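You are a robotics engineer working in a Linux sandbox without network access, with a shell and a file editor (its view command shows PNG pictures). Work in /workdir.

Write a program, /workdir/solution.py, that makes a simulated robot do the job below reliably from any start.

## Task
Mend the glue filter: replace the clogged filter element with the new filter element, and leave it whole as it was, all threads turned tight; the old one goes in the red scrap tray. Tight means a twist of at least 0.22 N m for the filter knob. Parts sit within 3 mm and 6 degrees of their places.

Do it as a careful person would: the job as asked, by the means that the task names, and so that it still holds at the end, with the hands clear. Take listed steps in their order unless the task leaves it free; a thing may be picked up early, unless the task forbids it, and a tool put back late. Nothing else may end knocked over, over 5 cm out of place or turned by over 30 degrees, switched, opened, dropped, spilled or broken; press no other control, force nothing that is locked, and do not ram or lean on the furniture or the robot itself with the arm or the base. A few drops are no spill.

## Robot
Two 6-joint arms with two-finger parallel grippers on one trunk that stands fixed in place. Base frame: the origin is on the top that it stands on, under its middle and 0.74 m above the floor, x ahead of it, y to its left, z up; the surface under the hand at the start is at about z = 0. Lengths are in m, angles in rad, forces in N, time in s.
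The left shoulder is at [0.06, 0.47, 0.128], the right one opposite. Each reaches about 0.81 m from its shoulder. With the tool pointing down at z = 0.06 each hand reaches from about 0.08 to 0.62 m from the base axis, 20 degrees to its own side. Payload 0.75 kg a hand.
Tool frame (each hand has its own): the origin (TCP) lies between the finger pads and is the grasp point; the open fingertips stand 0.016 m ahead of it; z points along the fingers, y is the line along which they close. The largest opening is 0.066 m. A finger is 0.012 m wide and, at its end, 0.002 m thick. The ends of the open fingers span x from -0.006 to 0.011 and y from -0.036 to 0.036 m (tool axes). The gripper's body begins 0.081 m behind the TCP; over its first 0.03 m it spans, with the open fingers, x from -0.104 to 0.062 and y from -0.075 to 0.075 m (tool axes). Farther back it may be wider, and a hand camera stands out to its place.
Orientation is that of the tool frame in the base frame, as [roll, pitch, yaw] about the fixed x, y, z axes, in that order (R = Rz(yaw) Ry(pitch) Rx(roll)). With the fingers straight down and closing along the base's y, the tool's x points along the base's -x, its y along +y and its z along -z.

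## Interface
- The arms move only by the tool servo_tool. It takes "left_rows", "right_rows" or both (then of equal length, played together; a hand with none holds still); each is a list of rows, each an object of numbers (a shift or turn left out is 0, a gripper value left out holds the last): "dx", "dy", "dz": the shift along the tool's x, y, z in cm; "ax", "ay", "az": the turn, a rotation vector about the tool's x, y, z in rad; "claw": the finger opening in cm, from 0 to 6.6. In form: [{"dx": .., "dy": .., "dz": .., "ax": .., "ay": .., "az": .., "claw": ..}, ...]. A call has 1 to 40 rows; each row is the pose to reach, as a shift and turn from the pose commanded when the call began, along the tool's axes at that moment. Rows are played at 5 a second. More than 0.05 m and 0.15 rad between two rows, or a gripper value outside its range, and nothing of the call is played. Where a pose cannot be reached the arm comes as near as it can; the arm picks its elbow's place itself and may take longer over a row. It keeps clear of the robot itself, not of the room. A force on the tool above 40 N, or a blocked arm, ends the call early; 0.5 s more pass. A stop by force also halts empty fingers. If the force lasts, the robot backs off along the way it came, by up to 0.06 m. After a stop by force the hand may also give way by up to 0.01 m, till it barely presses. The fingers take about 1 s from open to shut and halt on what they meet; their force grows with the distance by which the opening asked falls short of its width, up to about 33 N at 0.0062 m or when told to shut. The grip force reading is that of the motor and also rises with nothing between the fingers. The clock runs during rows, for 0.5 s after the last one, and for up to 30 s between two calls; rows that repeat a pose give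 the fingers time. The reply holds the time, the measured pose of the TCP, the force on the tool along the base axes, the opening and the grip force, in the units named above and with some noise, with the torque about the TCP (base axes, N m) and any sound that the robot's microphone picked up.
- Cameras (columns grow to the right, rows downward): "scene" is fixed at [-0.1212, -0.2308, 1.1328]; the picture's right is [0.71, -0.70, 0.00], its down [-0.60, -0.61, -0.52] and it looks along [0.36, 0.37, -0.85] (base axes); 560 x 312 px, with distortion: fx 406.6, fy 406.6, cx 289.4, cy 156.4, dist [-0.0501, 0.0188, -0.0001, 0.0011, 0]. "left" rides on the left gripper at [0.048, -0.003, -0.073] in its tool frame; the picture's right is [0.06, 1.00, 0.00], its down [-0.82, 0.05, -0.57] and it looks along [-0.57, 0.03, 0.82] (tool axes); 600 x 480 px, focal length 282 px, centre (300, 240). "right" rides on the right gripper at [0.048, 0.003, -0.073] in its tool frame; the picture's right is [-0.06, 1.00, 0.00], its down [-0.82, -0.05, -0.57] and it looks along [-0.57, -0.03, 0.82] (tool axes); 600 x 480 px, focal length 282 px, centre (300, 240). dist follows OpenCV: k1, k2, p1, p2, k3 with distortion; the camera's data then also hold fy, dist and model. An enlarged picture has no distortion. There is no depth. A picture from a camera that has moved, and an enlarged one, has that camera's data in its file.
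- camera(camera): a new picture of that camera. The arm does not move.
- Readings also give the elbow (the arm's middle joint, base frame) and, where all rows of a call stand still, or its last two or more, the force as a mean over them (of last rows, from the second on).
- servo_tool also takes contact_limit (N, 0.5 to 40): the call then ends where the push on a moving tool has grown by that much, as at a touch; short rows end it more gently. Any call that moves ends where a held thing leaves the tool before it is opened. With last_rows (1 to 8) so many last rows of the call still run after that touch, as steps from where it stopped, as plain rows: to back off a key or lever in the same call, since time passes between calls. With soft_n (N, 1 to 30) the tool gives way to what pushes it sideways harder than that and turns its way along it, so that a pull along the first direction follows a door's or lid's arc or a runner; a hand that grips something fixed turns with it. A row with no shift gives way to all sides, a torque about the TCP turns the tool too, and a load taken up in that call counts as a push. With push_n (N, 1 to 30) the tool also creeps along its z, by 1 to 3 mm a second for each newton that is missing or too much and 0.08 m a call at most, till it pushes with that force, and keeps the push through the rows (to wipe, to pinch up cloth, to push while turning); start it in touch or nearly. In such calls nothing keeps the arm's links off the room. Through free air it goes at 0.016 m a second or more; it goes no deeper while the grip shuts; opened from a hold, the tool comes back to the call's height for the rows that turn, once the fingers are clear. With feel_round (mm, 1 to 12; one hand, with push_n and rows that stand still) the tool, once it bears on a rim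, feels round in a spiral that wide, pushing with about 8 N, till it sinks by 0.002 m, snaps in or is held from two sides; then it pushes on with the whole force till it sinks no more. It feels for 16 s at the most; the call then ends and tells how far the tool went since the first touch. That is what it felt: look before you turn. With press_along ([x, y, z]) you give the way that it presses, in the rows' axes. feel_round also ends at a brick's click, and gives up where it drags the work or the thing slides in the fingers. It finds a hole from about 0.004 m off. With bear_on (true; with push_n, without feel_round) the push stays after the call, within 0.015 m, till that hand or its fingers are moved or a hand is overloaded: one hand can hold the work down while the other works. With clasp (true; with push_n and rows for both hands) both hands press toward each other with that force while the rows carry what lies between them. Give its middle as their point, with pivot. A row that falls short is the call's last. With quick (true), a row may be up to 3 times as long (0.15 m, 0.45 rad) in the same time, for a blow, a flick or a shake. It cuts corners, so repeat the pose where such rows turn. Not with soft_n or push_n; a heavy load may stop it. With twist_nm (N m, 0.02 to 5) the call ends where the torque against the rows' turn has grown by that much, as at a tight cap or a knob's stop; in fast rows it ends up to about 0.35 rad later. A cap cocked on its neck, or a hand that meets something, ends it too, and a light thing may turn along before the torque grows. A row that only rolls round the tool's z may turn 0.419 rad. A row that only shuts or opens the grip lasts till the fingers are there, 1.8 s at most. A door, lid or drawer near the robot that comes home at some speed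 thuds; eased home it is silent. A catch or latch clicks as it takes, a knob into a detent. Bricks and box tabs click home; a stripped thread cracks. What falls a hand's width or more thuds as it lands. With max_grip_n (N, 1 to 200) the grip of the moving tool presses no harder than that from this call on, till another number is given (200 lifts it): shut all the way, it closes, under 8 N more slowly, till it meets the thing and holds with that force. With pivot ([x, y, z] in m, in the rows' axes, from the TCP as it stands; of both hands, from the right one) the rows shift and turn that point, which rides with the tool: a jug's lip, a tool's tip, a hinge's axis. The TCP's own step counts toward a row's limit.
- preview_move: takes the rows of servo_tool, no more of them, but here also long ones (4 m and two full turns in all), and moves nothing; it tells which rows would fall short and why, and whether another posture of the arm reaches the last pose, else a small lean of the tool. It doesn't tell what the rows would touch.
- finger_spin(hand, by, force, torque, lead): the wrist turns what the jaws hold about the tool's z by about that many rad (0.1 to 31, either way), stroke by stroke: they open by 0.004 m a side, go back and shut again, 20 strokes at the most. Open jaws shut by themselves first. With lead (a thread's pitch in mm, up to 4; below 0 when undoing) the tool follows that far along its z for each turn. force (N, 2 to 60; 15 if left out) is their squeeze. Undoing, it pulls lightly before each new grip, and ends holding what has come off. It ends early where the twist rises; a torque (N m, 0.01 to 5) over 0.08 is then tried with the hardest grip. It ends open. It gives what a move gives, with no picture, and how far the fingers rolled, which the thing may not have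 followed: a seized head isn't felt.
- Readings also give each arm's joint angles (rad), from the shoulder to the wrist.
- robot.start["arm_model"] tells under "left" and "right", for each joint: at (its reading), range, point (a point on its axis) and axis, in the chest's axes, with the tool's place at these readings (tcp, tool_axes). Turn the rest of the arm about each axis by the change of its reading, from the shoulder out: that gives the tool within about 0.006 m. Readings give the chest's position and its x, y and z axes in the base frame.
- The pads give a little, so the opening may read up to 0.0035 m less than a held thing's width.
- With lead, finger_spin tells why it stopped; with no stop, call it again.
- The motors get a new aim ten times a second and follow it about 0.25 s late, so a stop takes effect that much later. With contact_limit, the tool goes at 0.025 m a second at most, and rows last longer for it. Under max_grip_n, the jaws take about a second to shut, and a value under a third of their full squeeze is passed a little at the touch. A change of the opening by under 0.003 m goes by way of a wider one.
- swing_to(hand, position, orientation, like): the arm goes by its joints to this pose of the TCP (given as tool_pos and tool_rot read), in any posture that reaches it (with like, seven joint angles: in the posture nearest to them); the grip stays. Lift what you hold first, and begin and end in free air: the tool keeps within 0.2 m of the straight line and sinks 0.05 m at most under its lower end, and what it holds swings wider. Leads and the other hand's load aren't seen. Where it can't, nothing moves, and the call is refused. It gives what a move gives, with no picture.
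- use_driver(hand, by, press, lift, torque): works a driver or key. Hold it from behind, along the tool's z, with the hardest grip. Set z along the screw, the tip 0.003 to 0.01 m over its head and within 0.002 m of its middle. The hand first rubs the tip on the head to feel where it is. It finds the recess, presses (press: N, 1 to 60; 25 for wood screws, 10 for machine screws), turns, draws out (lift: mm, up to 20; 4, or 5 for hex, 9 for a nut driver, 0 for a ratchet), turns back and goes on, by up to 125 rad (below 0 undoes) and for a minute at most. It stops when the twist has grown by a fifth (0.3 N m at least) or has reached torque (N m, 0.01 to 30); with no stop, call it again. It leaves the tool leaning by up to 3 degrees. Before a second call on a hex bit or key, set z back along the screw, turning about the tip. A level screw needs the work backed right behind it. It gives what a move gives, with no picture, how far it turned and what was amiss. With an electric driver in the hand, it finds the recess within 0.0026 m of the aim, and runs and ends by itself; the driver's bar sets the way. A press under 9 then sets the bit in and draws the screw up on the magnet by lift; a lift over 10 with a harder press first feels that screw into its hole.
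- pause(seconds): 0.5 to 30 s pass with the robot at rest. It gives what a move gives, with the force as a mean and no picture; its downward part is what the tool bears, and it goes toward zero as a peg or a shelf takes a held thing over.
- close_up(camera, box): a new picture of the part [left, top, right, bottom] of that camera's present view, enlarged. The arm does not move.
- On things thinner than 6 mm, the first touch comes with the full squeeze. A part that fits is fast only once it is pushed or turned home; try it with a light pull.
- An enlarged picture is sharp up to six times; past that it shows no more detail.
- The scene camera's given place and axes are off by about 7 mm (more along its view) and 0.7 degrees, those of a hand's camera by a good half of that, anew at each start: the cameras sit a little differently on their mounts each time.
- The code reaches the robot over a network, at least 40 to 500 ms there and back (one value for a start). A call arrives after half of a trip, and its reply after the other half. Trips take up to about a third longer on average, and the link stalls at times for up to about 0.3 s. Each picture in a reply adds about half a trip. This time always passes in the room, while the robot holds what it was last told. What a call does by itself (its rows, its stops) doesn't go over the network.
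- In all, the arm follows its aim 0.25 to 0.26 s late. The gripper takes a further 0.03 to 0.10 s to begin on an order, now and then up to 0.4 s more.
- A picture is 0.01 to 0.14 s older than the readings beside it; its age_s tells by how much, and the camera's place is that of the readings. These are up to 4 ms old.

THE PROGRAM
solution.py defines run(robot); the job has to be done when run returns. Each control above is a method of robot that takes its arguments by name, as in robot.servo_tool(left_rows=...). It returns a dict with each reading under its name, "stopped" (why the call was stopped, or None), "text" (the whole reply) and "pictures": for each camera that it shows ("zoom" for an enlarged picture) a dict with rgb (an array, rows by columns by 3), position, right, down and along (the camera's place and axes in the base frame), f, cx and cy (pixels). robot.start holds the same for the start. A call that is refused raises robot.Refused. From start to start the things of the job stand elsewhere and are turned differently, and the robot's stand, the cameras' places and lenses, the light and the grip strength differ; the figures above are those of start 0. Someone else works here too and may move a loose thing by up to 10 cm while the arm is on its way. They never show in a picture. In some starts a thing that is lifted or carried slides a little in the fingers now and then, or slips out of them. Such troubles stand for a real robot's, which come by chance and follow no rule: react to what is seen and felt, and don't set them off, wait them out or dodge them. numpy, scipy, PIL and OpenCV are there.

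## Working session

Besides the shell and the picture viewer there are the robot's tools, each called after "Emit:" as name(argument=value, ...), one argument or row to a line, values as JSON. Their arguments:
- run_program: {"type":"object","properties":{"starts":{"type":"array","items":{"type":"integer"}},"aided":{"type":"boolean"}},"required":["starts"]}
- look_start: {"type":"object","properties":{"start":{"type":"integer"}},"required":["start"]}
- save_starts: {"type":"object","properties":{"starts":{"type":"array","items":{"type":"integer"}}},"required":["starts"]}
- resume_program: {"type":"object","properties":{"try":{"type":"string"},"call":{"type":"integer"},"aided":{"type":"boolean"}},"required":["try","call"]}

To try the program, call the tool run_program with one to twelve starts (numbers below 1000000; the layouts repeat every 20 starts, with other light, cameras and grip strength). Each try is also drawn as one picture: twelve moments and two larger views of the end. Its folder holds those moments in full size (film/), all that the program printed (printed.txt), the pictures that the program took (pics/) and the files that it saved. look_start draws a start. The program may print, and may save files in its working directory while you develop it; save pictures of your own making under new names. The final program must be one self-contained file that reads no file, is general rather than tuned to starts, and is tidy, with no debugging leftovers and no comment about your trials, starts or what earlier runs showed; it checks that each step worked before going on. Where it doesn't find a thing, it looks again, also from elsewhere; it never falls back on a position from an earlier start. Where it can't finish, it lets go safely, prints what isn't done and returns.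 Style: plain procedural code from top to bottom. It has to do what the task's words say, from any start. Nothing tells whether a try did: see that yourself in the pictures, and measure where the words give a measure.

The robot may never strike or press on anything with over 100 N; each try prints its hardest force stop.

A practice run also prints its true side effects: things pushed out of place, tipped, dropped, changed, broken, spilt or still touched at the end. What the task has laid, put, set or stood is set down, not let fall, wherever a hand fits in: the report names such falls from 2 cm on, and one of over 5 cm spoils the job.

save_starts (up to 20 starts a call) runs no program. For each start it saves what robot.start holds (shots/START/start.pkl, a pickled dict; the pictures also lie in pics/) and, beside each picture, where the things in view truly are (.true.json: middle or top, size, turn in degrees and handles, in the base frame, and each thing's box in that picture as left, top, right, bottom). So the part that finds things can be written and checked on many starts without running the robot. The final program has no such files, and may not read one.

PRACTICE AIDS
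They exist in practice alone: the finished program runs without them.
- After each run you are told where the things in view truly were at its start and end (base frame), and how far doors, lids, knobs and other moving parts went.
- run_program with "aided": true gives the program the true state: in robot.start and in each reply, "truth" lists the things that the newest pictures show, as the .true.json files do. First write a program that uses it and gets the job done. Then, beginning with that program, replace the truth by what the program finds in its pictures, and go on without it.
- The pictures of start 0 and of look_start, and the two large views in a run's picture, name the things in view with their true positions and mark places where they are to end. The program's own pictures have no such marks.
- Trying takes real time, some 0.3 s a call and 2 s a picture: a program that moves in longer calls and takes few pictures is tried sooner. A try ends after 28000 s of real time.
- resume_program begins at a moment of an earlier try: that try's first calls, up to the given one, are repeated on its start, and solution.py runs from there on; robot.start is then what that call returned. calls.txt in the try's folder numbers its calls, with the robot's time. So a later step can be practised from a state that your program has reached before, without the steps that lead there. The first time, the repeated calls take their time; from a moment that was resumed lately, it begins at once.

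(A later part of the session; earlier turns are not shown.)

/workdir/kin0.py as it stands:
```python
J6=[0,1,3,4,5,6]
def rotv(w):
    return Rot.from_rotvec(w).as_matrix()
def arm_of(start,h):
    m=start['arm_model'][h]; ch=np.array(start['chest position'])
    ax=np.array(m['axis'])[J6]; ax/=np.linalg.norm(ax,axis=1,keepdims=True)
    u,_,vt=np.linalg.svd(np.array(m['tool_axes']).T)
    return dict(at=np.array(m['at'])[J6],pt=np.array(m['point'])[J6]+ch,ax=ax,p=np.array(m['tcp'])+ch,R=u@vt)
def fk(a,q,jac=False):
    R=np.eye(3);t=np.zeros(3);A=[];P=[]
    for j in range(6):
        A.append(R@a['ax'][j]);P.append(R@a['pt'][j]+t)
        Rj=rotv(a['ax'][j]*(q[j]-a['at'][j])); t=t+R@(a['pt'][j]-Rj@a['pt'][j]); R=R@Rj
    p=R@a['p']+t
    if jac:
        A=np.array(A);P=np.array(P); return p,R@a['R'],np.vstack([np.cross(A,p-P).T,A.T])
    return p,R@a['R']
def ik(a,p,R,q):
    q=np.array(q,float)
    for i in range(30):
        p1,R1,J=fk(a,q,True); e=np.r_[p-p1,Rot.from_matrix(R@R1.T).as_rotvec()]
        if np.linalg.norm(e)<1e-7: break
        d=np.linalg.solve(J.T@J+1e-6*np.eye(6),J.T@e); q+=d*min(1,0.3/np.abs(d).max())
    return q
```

View /workdir/v/a.png

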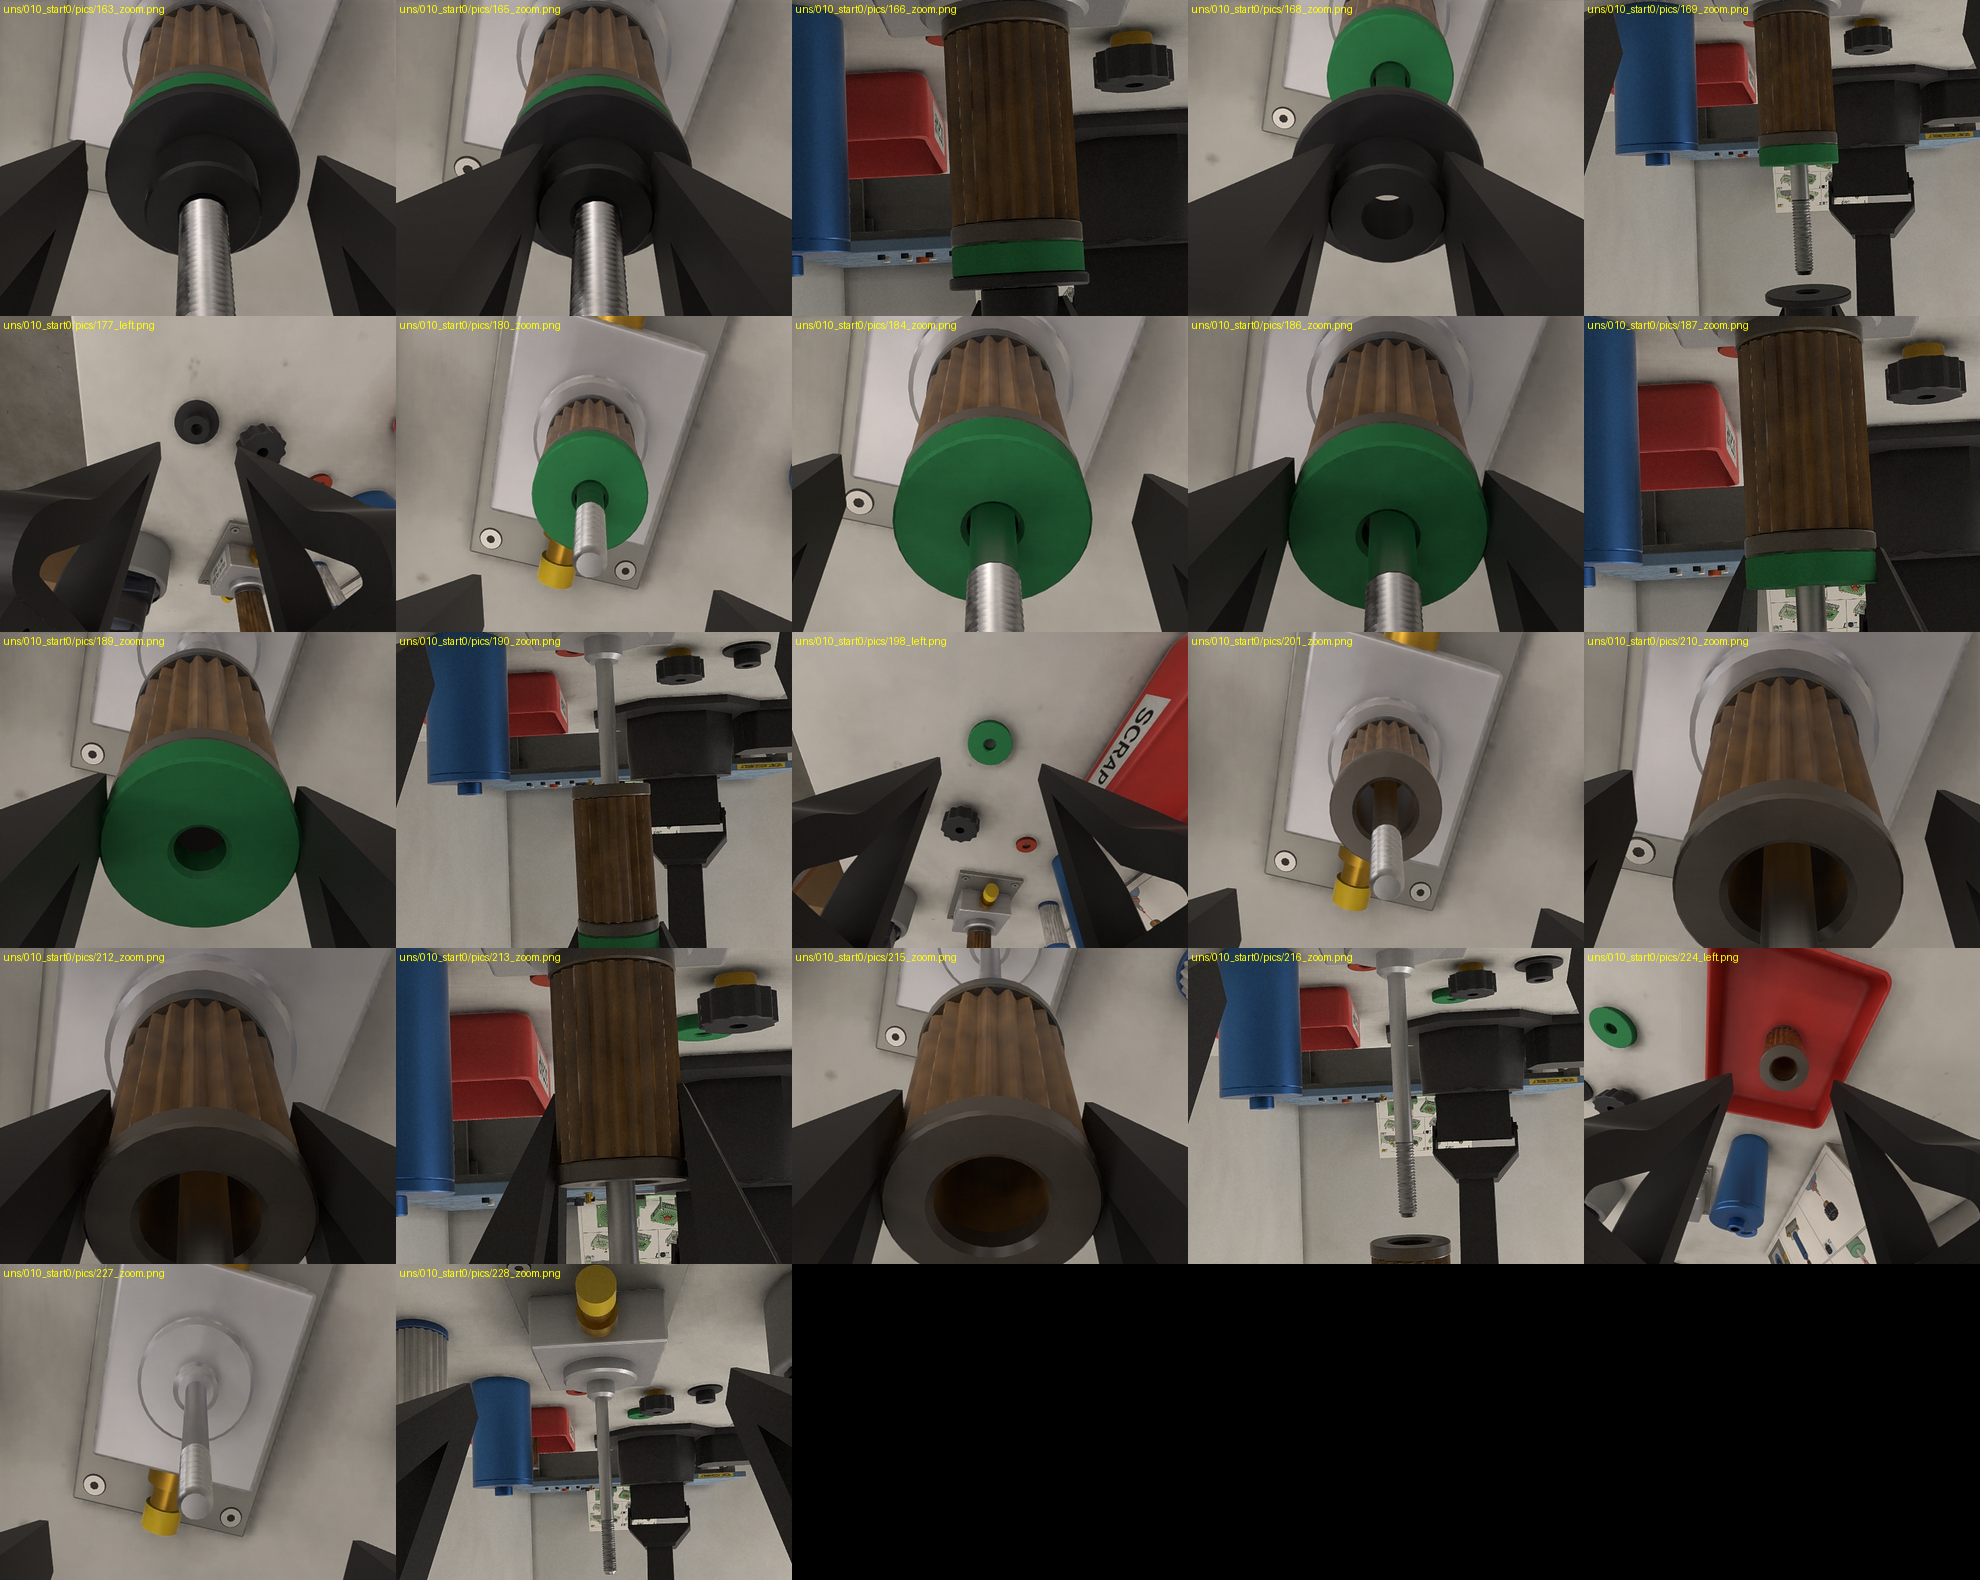

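```bash
cd /workdir && ls && cat src/00_head.py src/10_arm.py && cat dbg.py exp_common.py
```

```text
an_fr.py
an_tr.py
cal0.pkl
cal0.py
cal1.py
dbg.py
dv.py
edge0.py
exp_common.py
kin0.py
last.sh
lib0.py
mont.py
pics
runs
shots
solution.py
src
start0
th_left.pkl
th_right.pkl
v
import itertools

import cv2
import numpy as np
from scipy.optimize import least_squares
from scipy.spatial.transform import Rotation

# ---------------------------------------------------------------- arm model

JOINTS = [0, 1, 3, 4, 5, 6]
UP = np.array([0.0, 0.0, 1.0])
# Calibration: joint offsets, camera shift and turn, sag of three joints, shift of the base, turn of the filter.
CAL_SPREAD = np.array([0.02] * 3 + [0.04] * 3 + [0.005] * 3 + [0.008] * 3 + [0.02] * 3 + [0.02] * 2 + [0.15])
JOINT_SCATTER = np.array([0.001, 0.0025, 0.0025, 0.002, 0.0025, 0.002])
RUN_UP = np.array([0.003, 0.007, 0.010, 0.012, 0.013, 0.012])


def turn(vector):
    return Rotation.from_rotvec(vector).as_matrix()


def turn_of(matrix):
    return Rotation.from_matrix(matrix).as_rotvec()


def squared(matrix):
    u, _, vt = np.linalg.svd(np.array(matrix, float))
    return u @ vt


def unit(vector):
    return vector / np.maximum(np.linalg.norm(vector, axis=-1, keepdims=True), 1e-12)


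def pointing_down(heading, lean=0.0):
    """Tool axes for fingers down and a camera that looks toward heading; lean tips the fingers that way."""
    return turn(UP * heading) @ np.diag([-1.0, 1.0, -1.0]) @ turn([0.0, -lean, 0.0])


def forward(arm, q):
    """Tool place, tool axes and Jacobian at joint angles q."""
    rot, shift, axes, points = np.eye(3), np.zeros(3), [], []
    steps = turn(arm["axes"] * (q - arm["zero"])[:, None])
    for axis, point, step in zip(arm["axes"], arm["points"], steps):
        axes.append(rot @ axis)
        points.append(rot @ point + shift)
        shift = shift + rot @ (point - step @ point)
        rot = rot @ step
    place = rot @ arm["tcp"] + shift
    jac = np.vstack([np.cross(axes, place - np.array(points)).T, np.array(axes).T])
    return place, rot @ arm["tool"], jac


def true_forward(arm, q, cal=None):
    """Where the tool really is when the joints read q."""
    cal = arm["cal"] if cal is None else cal
    lever = -forward(arm, q)[2][2]
    sag = np.array([0.0, cal[12] * (lever[1] - 0.45), cal[13] * (lever[2] - 0.3), 0.0, cal[14] * lever[4], 0.0])
    place, axes, jac = forward(arm, q + cal[:6] + sag)
    return place + [cal[15], cal[16], 0.0], axes, jac


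def inverse(arm, place, axes, q, model=true_forward):
    """Joint angles near q for a tool pose, and how far they miss it."""
    for _ in range(40):
        p, r, jac = model(arm, q)
        miss = np.r_[place - p, turn_of(axes @ r.T)]
        if np.linalg.norm(miss) < 1e-5:
            break
        step = np.linalg.solve(jac.T @ jac + 1e-5 * np.eye(6), jac.T @ miss)
        q = np.clip(q + step * min(1.0, 0.3 / max(np.abs(step).max(), 1e-9)), *arm["range"].T)
    return q, float(np.linalg.norm(miss))


def tool_pose(arm):
    return true_forward(arm, arm["q"])[:2]


def picture_axes(picture):
    return squared(np.array([picture["right"], picture["down"], picture["along"]]).T)


def make_arm(robot, side):
    start = robot.start
    model, chest = start["arm_model"][side], np.array(start["chest position"])
    arm = {"robot": robot, "side": side, "zero": np.array(model["at"])[JOINTS],
           "points": np.array(model["point"])[JOINTS] + chest, "axes": unit(np.array(model["axis"])[JOINTS]),
           "range": np.array(model["range"])[JOINTS] + [0.05, -0.05], "tcp": np.array(model["tcp"]) + chest,
           "tool": squared(np.array(model["tool_axes"]).T), "cal": np.zeros(len(CAL_SPREAD)), "views": [],
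           "friction": np.zeros((6, 2)), "doubt": np.tile(np.diag([0.02, 0.0015]) ** 2, (6, 1, 1))}
    arm["base"] = arm["points"][1]
    read(arm, start)
    place, axes, _ = forward(arm, arm["q"])
    picture = start["pictures"][side]
    arm["mount"] = axes.T @ (picture["position"] - place), axes.T @ picture_axes(picture)
    arm["aim"] = arm["q"].copy()
    return arm


def read(arm, reply):
    side = arm["side"]
    axes = Rotation.from_euler("xyz", reply[side + "_tool_rot"]).as_matrix()
    angles = np.array(reply[side + "_joint angles"])[JOINTS]
    arm["q"] = inverse(arm, np.array(reply[side + "_tool_pos"]), axes, angles, forward)[0]
    arm["opening"] = reply[side + "_gripper_width"]
    arm["reply"] = reply


# ---------------------------------------------------------------- moving

def friction_band(arm, q):
    """Middle and half width of the band in which a joint's aim may lie without moving the joint."""
    lever = -forward(arm, q)[2][2]
    middle = np.array([0.0, 0.005 - 0.05 * lever[1], -0.031 * lever[2], 0.0, 0.001, 0.0])
    half = np.array([0.0026, 0.005 + 0.03 * abs(lever[1]), 0.024 * abs(lever[2]), 0.003, 0.005, 0.0045])
    return middle + arm["friction"][:, 0], half + arm["friction"][:, 1]


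def learn_friction(arm, ways):
    """A joint that has just run has its aim on the band's edge: a Kalman step on middle and width."""
    middle, half = friction_band(arm, arm["q"])
    surprise = arm["aim"] - arm["q"] - middle - ways * half
    for j in np.flatnonzero(ways):
        doubt, row = arm["doubt"][j] + np.diag([0.0006, 0.0002]) ** 2, np.array([1.0, ways[j]])
        gain = doubt @ row / (row @ doubt @ row + JOINT_SCATTER[j] ** 2)
        arm["friction"][j] += gain * surprise[j]
        arm["doubt"][j] = doubt - np.outer(gain, row @ doubt)


def rows_for(arm, aims):
    place, axes, _ = forward(arm, arm["aim"])
    rows = []
    for aim in aims:
        p, r, _ = forward(arm, aim)
        values = np.r_[100 * axes.T @ (p - place), turn_of(axes.T @ r)]
        rows.append(dict(zip(("dx", "dy", "dz", "ax", "ay", "az"), values.tolist())))
    return rows


def follow(arm, path, claw=None, **options):
    """Run the joints along a path of wanted readings, with every aim led by its joint's friction."""
    for first in range(0, len(path), 36):
        before, last, lag, ways, aims = arm["q"], arm["q"], arm["aim"] - arm["q"], np.zeros(6), []
        for q in path[first:first + 36]:
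            going = np.abs(q - last) > 0.0007
            ways = np.where(going, np.sign(q - last), ways)
            last = np.where(going, q, last)
            middle, half = friction_band(arm, q)
            aims.append(q + np.where(ways != 0, middle + ways * half, lag))
        rows = rows_for(arm, aims)
        if claw is not None:
            rows[0]["claw"] = 100 * claw
        reply = arm["robot"].servo_tool(**{arm["side"] + "_rows": rows}, **options)
        read(arm, reply)
        arm["aim"] = aims[-1]
        trace(arm, "follow", ways=ways, goal=last)
        if reply["stopped"]:
            lose_aim(arm)
            return False
        if not options:
            learn_friction(arm, ways * (ways * (arm["q"] - before) > 0.004))
    return True


def lose_aim(arm):
    """The robot has set its own aim; take it to lie mid band until the next move shows better."""
    arm["aim"] = arm["q"] + friction_band(arm, arm["q"])[0]
    arm["doubt"][:, 0, 0] += 0.02 ** 2


def line_to(arm, place, axes, step):
    p, r = tool_pose(arm)
    swing = turn_of(axes @ r.T)
    count = int(max(np.linalg.norm(place - p) / step, np.linalg.norm(swing) / 0.09)) + 1
    q, path = arm["q"], []
    for share in np.arange(1, count + 1) / count:
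        q = inverse(arm, p + share * (place - p), turn(share * swing) @ r, q)[0]
        path.append(q)
    return path + [q]


def move(arm, place, axes=None, step=0.022, **options):
    axes = tool_pose(arm)[1] if axes is None else axes
    return follow(arm, line_to(arm, np.array(place, float), axes, step), **options)


def settle(arm, place, axes, near=0.0005, level=0.001, tries=10):
    """Bring the tool to a pose with as few joints as will do; they stick and slip, so it can take a few goes."""
    weight = np.array([1 / near, 1 / near, 1 / level, 50.0, 50.0, 50.0])
    for left in range(tries, -1, -1):
        p, r, jac = true_forward(arm, arm["q"])
        miss = weight * np.r_[place - p, turn_of(axes @ r.T)]
        if max(np.hypot(*miss[:2]), abs(miss[2]), np.linalg.norm(miss[3:])) < 1.0:
            return True
        if not left:
            return False
        choices = []
        for chosen in map(np.array, itertools.product((False, True), repeat=6)):
            if chosen.any():
                a, step = weight[:, None] * jac[:, chosen], np.zeros(6)
                step[chosen] = np.linalg.lstsq(a, miss, rcond=None)[0]
                cost = np.sum((a @ step[chosen] - miss) ** 2) + 0.4 * np.sum((a * JOINT_SCATTER[chosen]) ** 2)
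                choices.append((cost, step))
        step = min(choices, key=lambda choice: choice[0])[1]
        goal = arm["q"] + step
        run_up = np.sign(step) * np.maximum(np.abs(step), RUN_UP)
        follow(arm, [goal - share * run_up for share in (1.0, 1.0, 0.5, 0.0, 0.0)])


def jaws(arm, opening, force=None):
    options = {} if force is None else {"max_grip_n": force}
    read(arm, arm["robot"].servo_tool(**{arm["side"] + "_rows": [{"claw": 100 * opening}]}, **options))
    trace(arm, "jaws")
import pickle, time
np.set_printoptions(precision=4, suppress=True, linewidth=220)
TRACE = []
def trace(arm, tag, **kw):
    r = arm["reply"]; s = arm["side"]
    TRACE.append(dict(kw, tag=tag, side=s, q=arm["q"].copy(), aim=arm["aim"].copy(), bias=arm["friction"].copy(), t=r.get("t"), F=r.get(s+"_contact_force"), M=r.get(s+"_moment"), w=arm["opening"], g=r.get(s+"_gripper_force"), stopped=r["stopped"], pose=tool_pose(arm)))
def tell(arm, tag=""):
    p, R = tool_pose(arm); r = arm["reply"]; s = arm["side"]
    extra = [l for l in r["text"].split("\n") if not l.startswith(("left", "right", "chest", "t:"))]
    print(tag, s, "t", r.get("t"), "p", np.round(p*1000, 1), "tilt", np.round(np.degrees(R[:2, 2]), 2), "w %.1f" % (arm["opening"]*1000), "g", r.get(s+"_gripper_force"), "F", r.get(s+"_contact_force"), "M", r.get(s+"_moment"), r["stopped"], extra)
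def truth(reply, names=None):
    for t in reply.get("truth", []):
        if 'centre' in t and t['name'] not in ('leaflet', 'red scrap tray'): print("     ", t["name"], t["centre"], t["size"], "tilt", t.get("tilt"), "yaw", t['yaw'], t.get("foot_top_z"))
def dump(**kw):
    pickle.dump(dict(kw, trace=TRACE), open("trace.pkl", "wb"))
TH=dict(left=[-0.01414, -0.00564, 0.00273, 0.04072, 0.01398, 0.00546, 0.00262, -0.00052, 0.0012, -0.00131, 0.00184, -0.00014, 0.01281, -0.03008, 0.00382, 0.00323, 0.00118,0],
right=[0.00282, -0.0054, 0.00354, -0.01255, 0.00496, 0.01615, 0.00064, -0.00175, -0.00788, -0.00226, 0.00313, 0.00091, 0.00319, -0.00208, -0.01599, 0.00083, 0.00206,0])
PICS=[]
def snap(arm,box=None,tag=''):
    r = arm['robot'].camera(camera=arm['side']) if box is None else arm['robot'].close_up(camera=arm['side'],box=box)
    p=list(r['pictures'].values())[0]; PICS.append(dict(p,side=arm['side'],tag=tag,truth=r.get('truth'),q=arm['q'].copy()))
    return r
def setup(robot):
    A={s:make_arm(robot,s) for s in ('left','right')}
    for s in A: A[s]['cal']=np.array(TH[s])
    return A['left'],A['right']
def at(arm,p,R,tag='',**k):
    t=arm['reply']['t']; move(arm,p,R); e=tool_pose(arm)[0]-p; ok=settle(arm,np.array(p),R,**k); tell(arm,tag+' first %s ok %s dt %.1f'%(np.round(e*1000,1),ok,arm['reply']['t']-t))
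def resume(robot):
    class F: start=pickle.load(open('/workdir/shots/0/start.pkl','rb'))
    L,Rr=setup(F)
    for a in (L,Rr): a['robot']=robot
    r=robot.pause(seconds=0.5)
    for a in (L,Rr): read(a,r); lose_aim(a)
    return L,Rr
def put(L,x,y,z,D,hi=0.21,op=0.05):
    p=tool_pose(L)[0]
    move(L,[p[0],p[1],max(hi,p[2])],D); move(L,[x,y,max(hi,p[2])],D); move(L,[x,y,z+0.015],D); tell(L,'above'); move(L,[x,y,z-0.004],D,step=0.004); tell(L,'down')
    jaws(L,op); move(L,[x,y,z+0.05],D); truth(snap(L)); move(L,[x,y,hi],D)
```

```bash
cd /workdir && cat dv.py edge0.py cal1.py mont.py last.sh; ls shots/0 shots/0/pics; cat shots/0/pics/*scene*.true.json | head -120
```

```text
import numpy as np, pickle, cv2
from scipy.spatial.transform import Rotation as Rot
from scipy.optimize import least_squares
from mont import mont
np.set_printoptions(precision=4, suppress=True, linewidth=200)
def camR(p):
    M=np.array([p['right'],p['down'],p['along']]).T
    u,_,vt=np.linalg.svd(M); return u@vt
def proj(p,X,c=None,R=None):
    c=p['position'] if c is None else c; R=camR(p) if R is None else R
    q=(np.asarray(X)-c)@R
    return np.stack([p['cx']+p['f']*q[...,0]/q[...,2],p['cy']+p['f']*q[...,1]/q[...,2]],-1)
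def back(p,uv,z,c=None,R=None):
    c=p['position'] if c is None else c; R=camR(p) if R is None else R
    uv=np.asarray(uv,float)
    d=np.stack([(uv[...,0]-p['cx'])/p['f'],(uv[...,1]-p['cy'])/p['f'],np.ones(uv.shape[:-1])],-1)@R.T
    return c+d*((z-c[2])/d[...,2:])
from dv import *
from scipy.ndimage import gaussian_filter1d
def circle(c,r,n=48,a0=0,a1=2*np.pi,axis=None):
    a=np.linspace(a0,a1,n,endpoint=False)
    P=np.array(c)+r*np.stack([np.cos(a),np.sin(a),0*a],1); T=np.stack([-np.sin(a),np.cos(a),0*a],1)
    return P,T
def line(a,b,n=16):
    a=np.array(a,float);b=np.array(b,float); s=np.linspace(0.08,0.92,n)[:,None]
    return a+s*(b-a),np.tile((b-a)/np.linalg.norm(b-a),(n,1))
def hidden(P,c,cyls,boxes=()):
    out=np.zeros(len(P),bool)
    for (x,y,r,z0,z1) in cyls:
        for z in np.linspace(z0,z1,12):
            t=(z-P[:,2])/(c[2]-P[:,2]); Q=P+t[:,None]*(c-P)
            out|=(t>0.005)&(t<1)&(np.hypot(Q[:,0]-x,Q[:,1]-y)<r)
    for (x,y,hx,hy,z0,z1) in boxes:
        for z in np.linspace(z0,z1,8):
            t=(z-P[:,2])/(c[2]-P[:,2]); Q=P+t[:,None]*(c-P)
            out|=(t>0.005)&(t<1)&(abs(Q[:,0]-x)<hx)&(abs(Q[:,1]-y)<hy)
    return out
def measure(p,img,P,T,c,R,W):
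    uv=proj(p,P,c,R); t=proj(p,P+1e-4*T,c,R)-uv; t/=np.linalg.norm(t,axis=1,keepdims=True); n=np.stack([t[:,1],-t[:,0]],1)
    s=np.arange(-W-2,W+2.01,0.5)
    prof=0
    for k in (-1,0,1):
        m=(uv[:,None]+s[None,:,None]*n[:,None]+k*t[:,None]-0.5).astype(np.float32)
        prof=prof+cv2.remap(img,m[...,0],m[...,1],cv2.INTER_LINEAR,borderMode=cv2.BORDER_REPLICATE)/3
    g=np.linalg.norm(gaussian_filter1d(prof,1.5,axis=1,order=1),axis=2)*2
    g[:,:4]=0;g[:,-4:]=0
    i=np.argmax(g*np.exp(-0.5*(s/W)**2),1); k=np.arange(len(P))
    a,b,d=g[k,i-1],g[k,i],g[k,np.minimum(i+1,len(s)-1)]
    off=s[i]+0.5*np.clip(0.5*(a-d)/np.minimum(a-2*b+d,-1e-6),-1,1)
    H,Wd=img.shape[:2]
    ok=(b>3)&(uv[:,0]>3)&(uv[:,0]<Wd-3)&(uv[:,1]>3)&(uv[:,1]<H-3)
    return uv+off[:,None]*n,n,ok
def screws(p):
    g=cv2.cvtColor(p['rgb'],cv2.COLOR_RGB2GRAY).astype(np.float32)
    lg=np.log(g+10)
    out=[]
    s=p['f']/560*3.0
    d=cv2.GaussianBlur(lg,(0,0),s*1.8)-cv2.GaussianBlur(lg,(0,0),s)
    mx=cv2.dilate(d,np.ones((9,9)))
    for v,u in zip(*np.nonzero((d==mx)&(d>0.12))):
        if min(u,v)<12 or u>g.shape[1]-13 or v>g.shape[0]-13: continue
        a=np.linspace(0,6.283,16,endpoint=False); ring=g[np.round(v+2.6*s*np.sin(a)).astype(int),np.round(u+2.6*s*np.cos(a)).astype(int)]
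        if np.sort(ring)[2]<1.4*g[v,u]: continue
        w=g[v-9:v+10,u-9:u+10]; th=(np.median(ring)+g[v,u])/2
        n,lab=cv2.connectedComponents((w<th).astype(np.uint8)); m=cv2.dilate((lab==lab[9,9]).astype(np.uint8),np.ones((3,3)))>0
        wt=np.clip((np.median(ring)-w)/(np.median(ring)-g[v,u]),0,1)*m
        yy,xx=np.mgrid[-9:10,-9:10]
        out.append((u+(wt*xx).sum()/wt.sum()+0.5,v+(wt*yy).sum()/wt.sum()+0.5))
    return np.array(out).reshape(-1,2)
from edge0 import *
exec(open('kin0.py').read())
L=pickle.load(open('runs/004_start0/log.pkl','rb')); start=L[0][1]
Z=[d for t,d in L if t=='zoom']
old=pickle.load(open('cal0.pkl','rb'))
O=np.array([0.148,0.02,0])
for h in ('left','right'):
    a=arm_of(start,h)
    p0=start['pictures'][h]; P0=np.array(start[h+'_tool_pos']);R0=Rot.from_euler('xyz',start[h+'_tool_rot']).as_matrix()
    mp=R0.T@(p0['position']-P0); mR=R0.T@camR(p0); print(mp,mR)
    V=[]
    for d,o in zip(Z,old):
        if d['hand']!=h: continue
        p=d['pic']; R=camR(p)@mR.T; P=p['position']-R@mp
        q=ik(a,P,R,np.array(d[h+'_joint angles'])[J6])
        V.append(dict(p=p,q=q,sc=screws(p),x=o['x'],img=p['rgb'].astype(np.float32)))
    def cam(th,q):
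        p,R,J=fk(a,q,True); 
        g=-J[2]  # lever of a weight at the tool
        p,R=fk(a,q+th[:6]+np.r_[0,th[12]*(g[1]-.45),th[13]*(g[2]-.3),0,th[14]*g[4],0])
        return p+R@(mp+th[6:9])+np.r_[th[15:17],0], R@rotv(th[9:12])@mR
    sig=np.r_[[.04]*6,[.004]*3,[.008]*3,[.05]*3,.001,.001]
    ok=[v for v in V if np.linalg.norm(v['x'][:3]-V[1]['x'][:3])<.003]
    def r0(th):
        r=[th/sig]
        for v in ok:
            c,R=cam(th,v['q']); r+=[(c-v['p']['position']-v['x'][:3])/.0005,Rot.from_matrix(R@(rotv(v['x'][3:])@camR(v['p'])).T).as_rotvec()/.002]
        return np.concatenate(r)
    th=least_squares(r0,np.zeros(17),x_scale=sig).x
    dims=np.array([.0065,.1295,.0269,.166,.0042])
    def model(dm):
        E=[circle((0,0,dm[1]),dm[2],64),circle((0,0,dm[3]),dm[4],24)]
        return np.vstack([e[0] for e in E])+O,np.vstack([e[1] for e in E]),O+np.array([(a*.035,b*.065,dm[0]) for a in(1,-1) for b in (1,-1)])
    def rv(v,th,dm):
        c,R=cam(th,v['q']); P,T,Sc=model(dm); q,n,k=v['m']
        return np.concatenate([proj(v['p'],Sc[i],c,R)-u for i,u in v['pairs']]+[np.zeros(0)]),((proj(v['p'],P,c,R)-q)*n).sum(1)[k]
    def r1(x):
        r=[x[:17]/sig,(x[17:]-dims0)/.002]
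        for v in V:
            s,e=rv(v,x[:17],x[17:]); r+=[s/.3,e/1.5]
        return np.concatenate(r)
    dims0=dims.copy()
    for W in (12,6,3,2):
        for v in V:
            c,R=cam(th,v['q']);P,T,Sc=model(dims); pr=proj(v['p'],Sc,c,R); sc=v['sc']
            hid=hidden(Sc,c,[(*O[:2],.029,.035,.128),(*O[:2],.019,.15,.1655)])
            v['pairs']=[(i,sc[np.argmin(np.linalg.norm(sc-pr[i],axis=1))]) for i in range(4) if len(sc) and not hid[i] and np.linalg.norm(sc-pr[i],axis=1).min()<W+1]
            q,n,k=measure(v['p'],v['img'],P,T,c,R,W); k&=~hidden(P,c,[(*O[:2],.019,.15,.1655)]); v['m']=q,n,k
        x=least_squares(r1,np.r_[th,dims],x_scale=np.r_[sig,[.002]*5],loss='soft_l1').x; th=x[:17];dims=x[17:]
    print(h,'off deg',np.degrees(th[:6]),'mount',th[6:9]*1000,np.degrees(th[9:12]),'flex',th[12:15],th[15:]*1000,dims*1000)
    for v in V:
        s,e=rv(v,th,dims); print(np.round(v['q'],2),np.round(s,2),np.median(abs(e)).round(2) if len(e) else '')
    pickle.dump(th,open(f'th_{h}.pkl','wb'))
import sys
from PIL import Image, ImageDraw
def mont(files, out, cols=2, scale=1.0, label=True):
    ims=[Image.open(f).convert('RGB') if isinstance(f,str) else Image.fromarray(f) for f in files]
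    ims=[i.resize((int(i.width*scale),int(i.height*scale)),Image.LANCZOS) for i in ims]
    w=max(i.width for i in ims);h=max(i.height for i in ims)
    rows=(len(ims)+cols-1)//cols
    M=Image.new('RGB',(w*cols,h*rows))
    for k,i in enumerate(ims):
        M.paste(i,((k%cols)*w,(k//cols)*h))
        if label and isinstance(files[k],str): ImageDraw.Draw(M).text(((k%cols)*w+3,(k//cols)*h+3),files[k][-32:],fill=(255,255,0))
    M.save(out)
if __name__=='__main__':
    mont(sys.argv[4:],sys.argv[1],int(sys.argv[2]),float(sys.argv[3]))
#!/bin/bash
# montage of the newest run's pictures
D=$(ls -d runs/* | tail -1); echo $D
python3 mont.py v/a.png ${1:-4} ${2:-0.8} $(ls $D/pics/*.png | grep -v /000_ | tail -${3:-24})
shots/0:
pics
start.pkl

shots/0/pics:
000_left.json
000_left.png
000_left.true.json
000_right.json
000_right.png
000_right.true.json
000_scene.json
000_scene.png
000_scene.true.json
{"time_s": 0.0, "things": [{"name": "new filter element", "centre": [0.262, 0.026, 0.03], "size": [0.034, 0.034, 0.06], "yaw": -3.0, "tilt": 0, "foot_top_z": [0.0, 0.06], "box": [316, 213, 330, 232]}, {"name": "filter housing", "centre": [0.148, 0.02, 0.087], "size": [0.054, 0.054, 0.104], "yaw": -90.0, "tilt": 0, "foot_top_z": [0.035, 0.139], "box": [287, 231, 308, 259]}, {"name": "filter knob", "centre": [0.148, 0.02, 0.155], "size": [0.036, 0.036, 0.023], "yaw": -90.0, "tilt": 0, "foot_top_z": [0.143, 0.166], "box": [290, 226, 305, 242]}, {"name": "red scrap tray", "top": [0.248, 0.3, 0.004], "size": [0.134, 0.114], "yaw": -90.0}, {"name": "red scrap tray", "centre": [0.248, 0.3, 0.018], "size": [0.14, 0.12, 0.035], "yaw": -90.0, "tilt": 0, "foot_top_z": [0.0, 0.035], "box": [229, 143, 284, 195]}]}
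```

```bash
cd /workdir && python3 mont.py v/a.png 3 1.0 $(for i in 0 1 2 3 4 5 6 7 8 9 10 11; do echo shots/$i/pics/000_scene.png; done); python3 mont.py v/b.png 3 1.0 $(for i in 12 13 14 15 16 17 18 19; do echo shots/$i/pics/000_scene.png; done); python3 - <<'E'
import json,pickle,numpy as np
for i in range(20):
    s=pickle.load(open(f'shots/{i}/start.pkl','rb'))
    T={}
    for c in ('scene','left','right'):
        for t in json.load(open(f'shots/{i}/pics/000_{c}.true.json'))['things']:
            if 'centre' in t: T[t['name']]=t
    g=lambda n: (T[n]['centre'][:2],T[n]['yaw']) if n in T else None
    print(i,g('filter housing'),g('new filter element'),g('red scrap tray'),g('leaflet'),s['left_tool_pos'],s['right_tool_pos'],np.round(s['pictures']['scene']['position'],2))
E
```

```text
0 ([0.148, 0.02], -90.0) ([0.262, 0.026], -3.0) ([0.248, 0.3], -90.0) None [0.3654, 0.4359, 0.318] [0.3005, -0.4696, 0.3261] [-0.12 -0.23  1.13]
1 ([0.148, 0.02], -90.0) ([0.107, -0.147], -156.0) ([0.248, 0.3], -90.0) None [0.3118, 0.2799, 0.3482] [0.3001, -0.4698, 0.3267] [-0.8   0.48  0.94]
2 ([0.148, 0.02], -90.0) ([0.262, -0.022], 98.0) ([0.248, 0.3], -90.0) None [0.2697, 0.2301, 0.3181] [0.3008, -0.4702, 0.326] [-0.13 -0.21  1.09]
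3 ([0.148, 0.07], -90.0) ([0.263, 0.131], -152.0) ([0.248, 0.35], -90.0) ([0.465, 0.161], -100.0) [0.3631, 0.4353, 0.3182] [0.3004, -0.47, 0.3262] [-0.54 -0.9   0.89]
4 ([0.148, 0.02], -90.0) ([0.252, 0.031], -153.0) ([0.248, 0.3], -90.0) ([0.412, -0.014], -89.0) [0.314, 0.3222, 0.3178] [0.3005, -0.4699, 0.3261] [-0.19 -0.16  1.1 ]
5 ([0.102, 0.03], 90.0) ([0.218, 0.114], 170.0) ([0.002, -0.25], 90.0) None [0.3002, 0.4705, 0.3258] [0.2974, -0.1929, 0.3176] [0.5  0.1  1.06]
6 ([0.148, 0.07], -90.0) ([0.198, -0.09], -125.0) ([0.248, 0.35], -90.0) None [0.2836, 0.3086, 0.3658] [0.3004, -0.4698, 0.3265] [-0.17  0.16  1.1 ]
7 ([0.148, 0.02], -90.0) ([0.11, -0.205], -155.0) ([0.248, 0.3], -90.0) ([0.458, 0.057], -99.0) [0.2761, 0.2228, 0.3178] [0.3002, -0.4702, 0.3265] [-0.21  0.06  1.09]
8 ([0.148, 0.02], -90.0) ([0.239, -0.012], -77.0) ([0.248, 0.3], -90.0) ([0.477, 0.133], -98.0) [0.3089, 0.2833, 0.3525] [0.3004, -0.4701, 0.3265] [-0.13 -0.04  1.11]
9 ([0.102, 0.03], 90.0) ([0.238, 0.086], 150.0) ([0.002, -0.25], 90.0) None [0.3, 0.4704, 0.3259] [0.3049, -0.1812, 0.3168] [ 1.05 -0.73  0.62]
10 ([0.148, 0.02], -90.0) ([0.054, -0.165], -135.0) ([0.248, 0.3], -90.0) ([0.398, -0.048], -97.0) [0.2714, 0.2287, 0.3179] [0.3005, -0.4702, 0.326] [-0.38 -0.67  0.78]
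11 ([0.148, 0.02], -90.0) ([0.209, -0.196], -21.0) ([0.248, 0.3], -90.0) ([0.501, -0.07], -91.0) [0.2997, 0.1899, 0.3173] [0.2819, -0.0695, 0.316] [-0.27  0.6   0.78]
12 ([0.148, 0.02], -90.0) ([0.098, -0.131], 96.0) ([0.248, 0.3], -90.0) ([0.44, -0.019], -94.0) [0.3007, 0.2912, 0.3183] [0.3002, -0.4699, 0.3265] [-0.43 -0.89  1.04]
13 ([0.148, 0.02], -90.0) ([0.245, 0.086], 99.0) ([0.248, 0.3], -90.0) None [0.3724, 0.4717, 0.3181] [0.3007, -0.4701, 0.3265] [-0.13  0.12  1.17]
14 ([0.148, 0.02], -90.0) ([0.291, 0.023], 38.0) ([0.248, 0.3], -90.0) ([0.486, 0.009], -95.0) [0.307, 0.2849, 0.3415] [0.3002, -0.4701, 0.3262] [-0.13 -0.03  1.11]
15 ([0.148, 0.02], -90.0) ([0.292, -0.32], -49.0) ([0.248, 0.3], -90.0) ([0.48, 0.144], -105.0) [0.3099, 0.1728, 0.3168] [0.2634, -0.1224, 0.3171] [-0.15  0.03  1.06]
16 ([0.148, 0.02], -90.0) ([0.129, -0.149], -164.0) ([0.248, 0.3], -90.0) ([0.433, -0.033], -92.0) [0.2848, 0.2112, 0.3179] [0.3006, -0.4701, 0.3263] [-0.25 -0.1   1.09]
17 ([0.148, -0.03], -90.0) ([0.09, -0.184], -88.0) ([0.248, 0.25], -90.0) ([0.393, -0.114], -99.0) [0.2705, 0.1062, 0.3167] [0.276, -0.0888, 0.3164] [-0.16 -0.08  1.02]
18 ([0.148, 0.02], -90.0) ([0.168, -0.152], -47.0) ([0.248, 0.3], -90.0) ([0.44, 0.04], -87.0) [0.2908, 0.2029, 0.3171] [0.3008, -0.4703, 0.3261] [-0.22 -0.07  1.09]
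19 ([0.148, 0.02], -90.0) ([0.287, 0.016], 85.0) ([0.248, 0.3], -90.0) ([0.501, 0.083], -88.0) [0.2676, 0.3225, 0.3184] [0.3001, -0.47, 0.326] [-0.16 -0.14  1.09]
```

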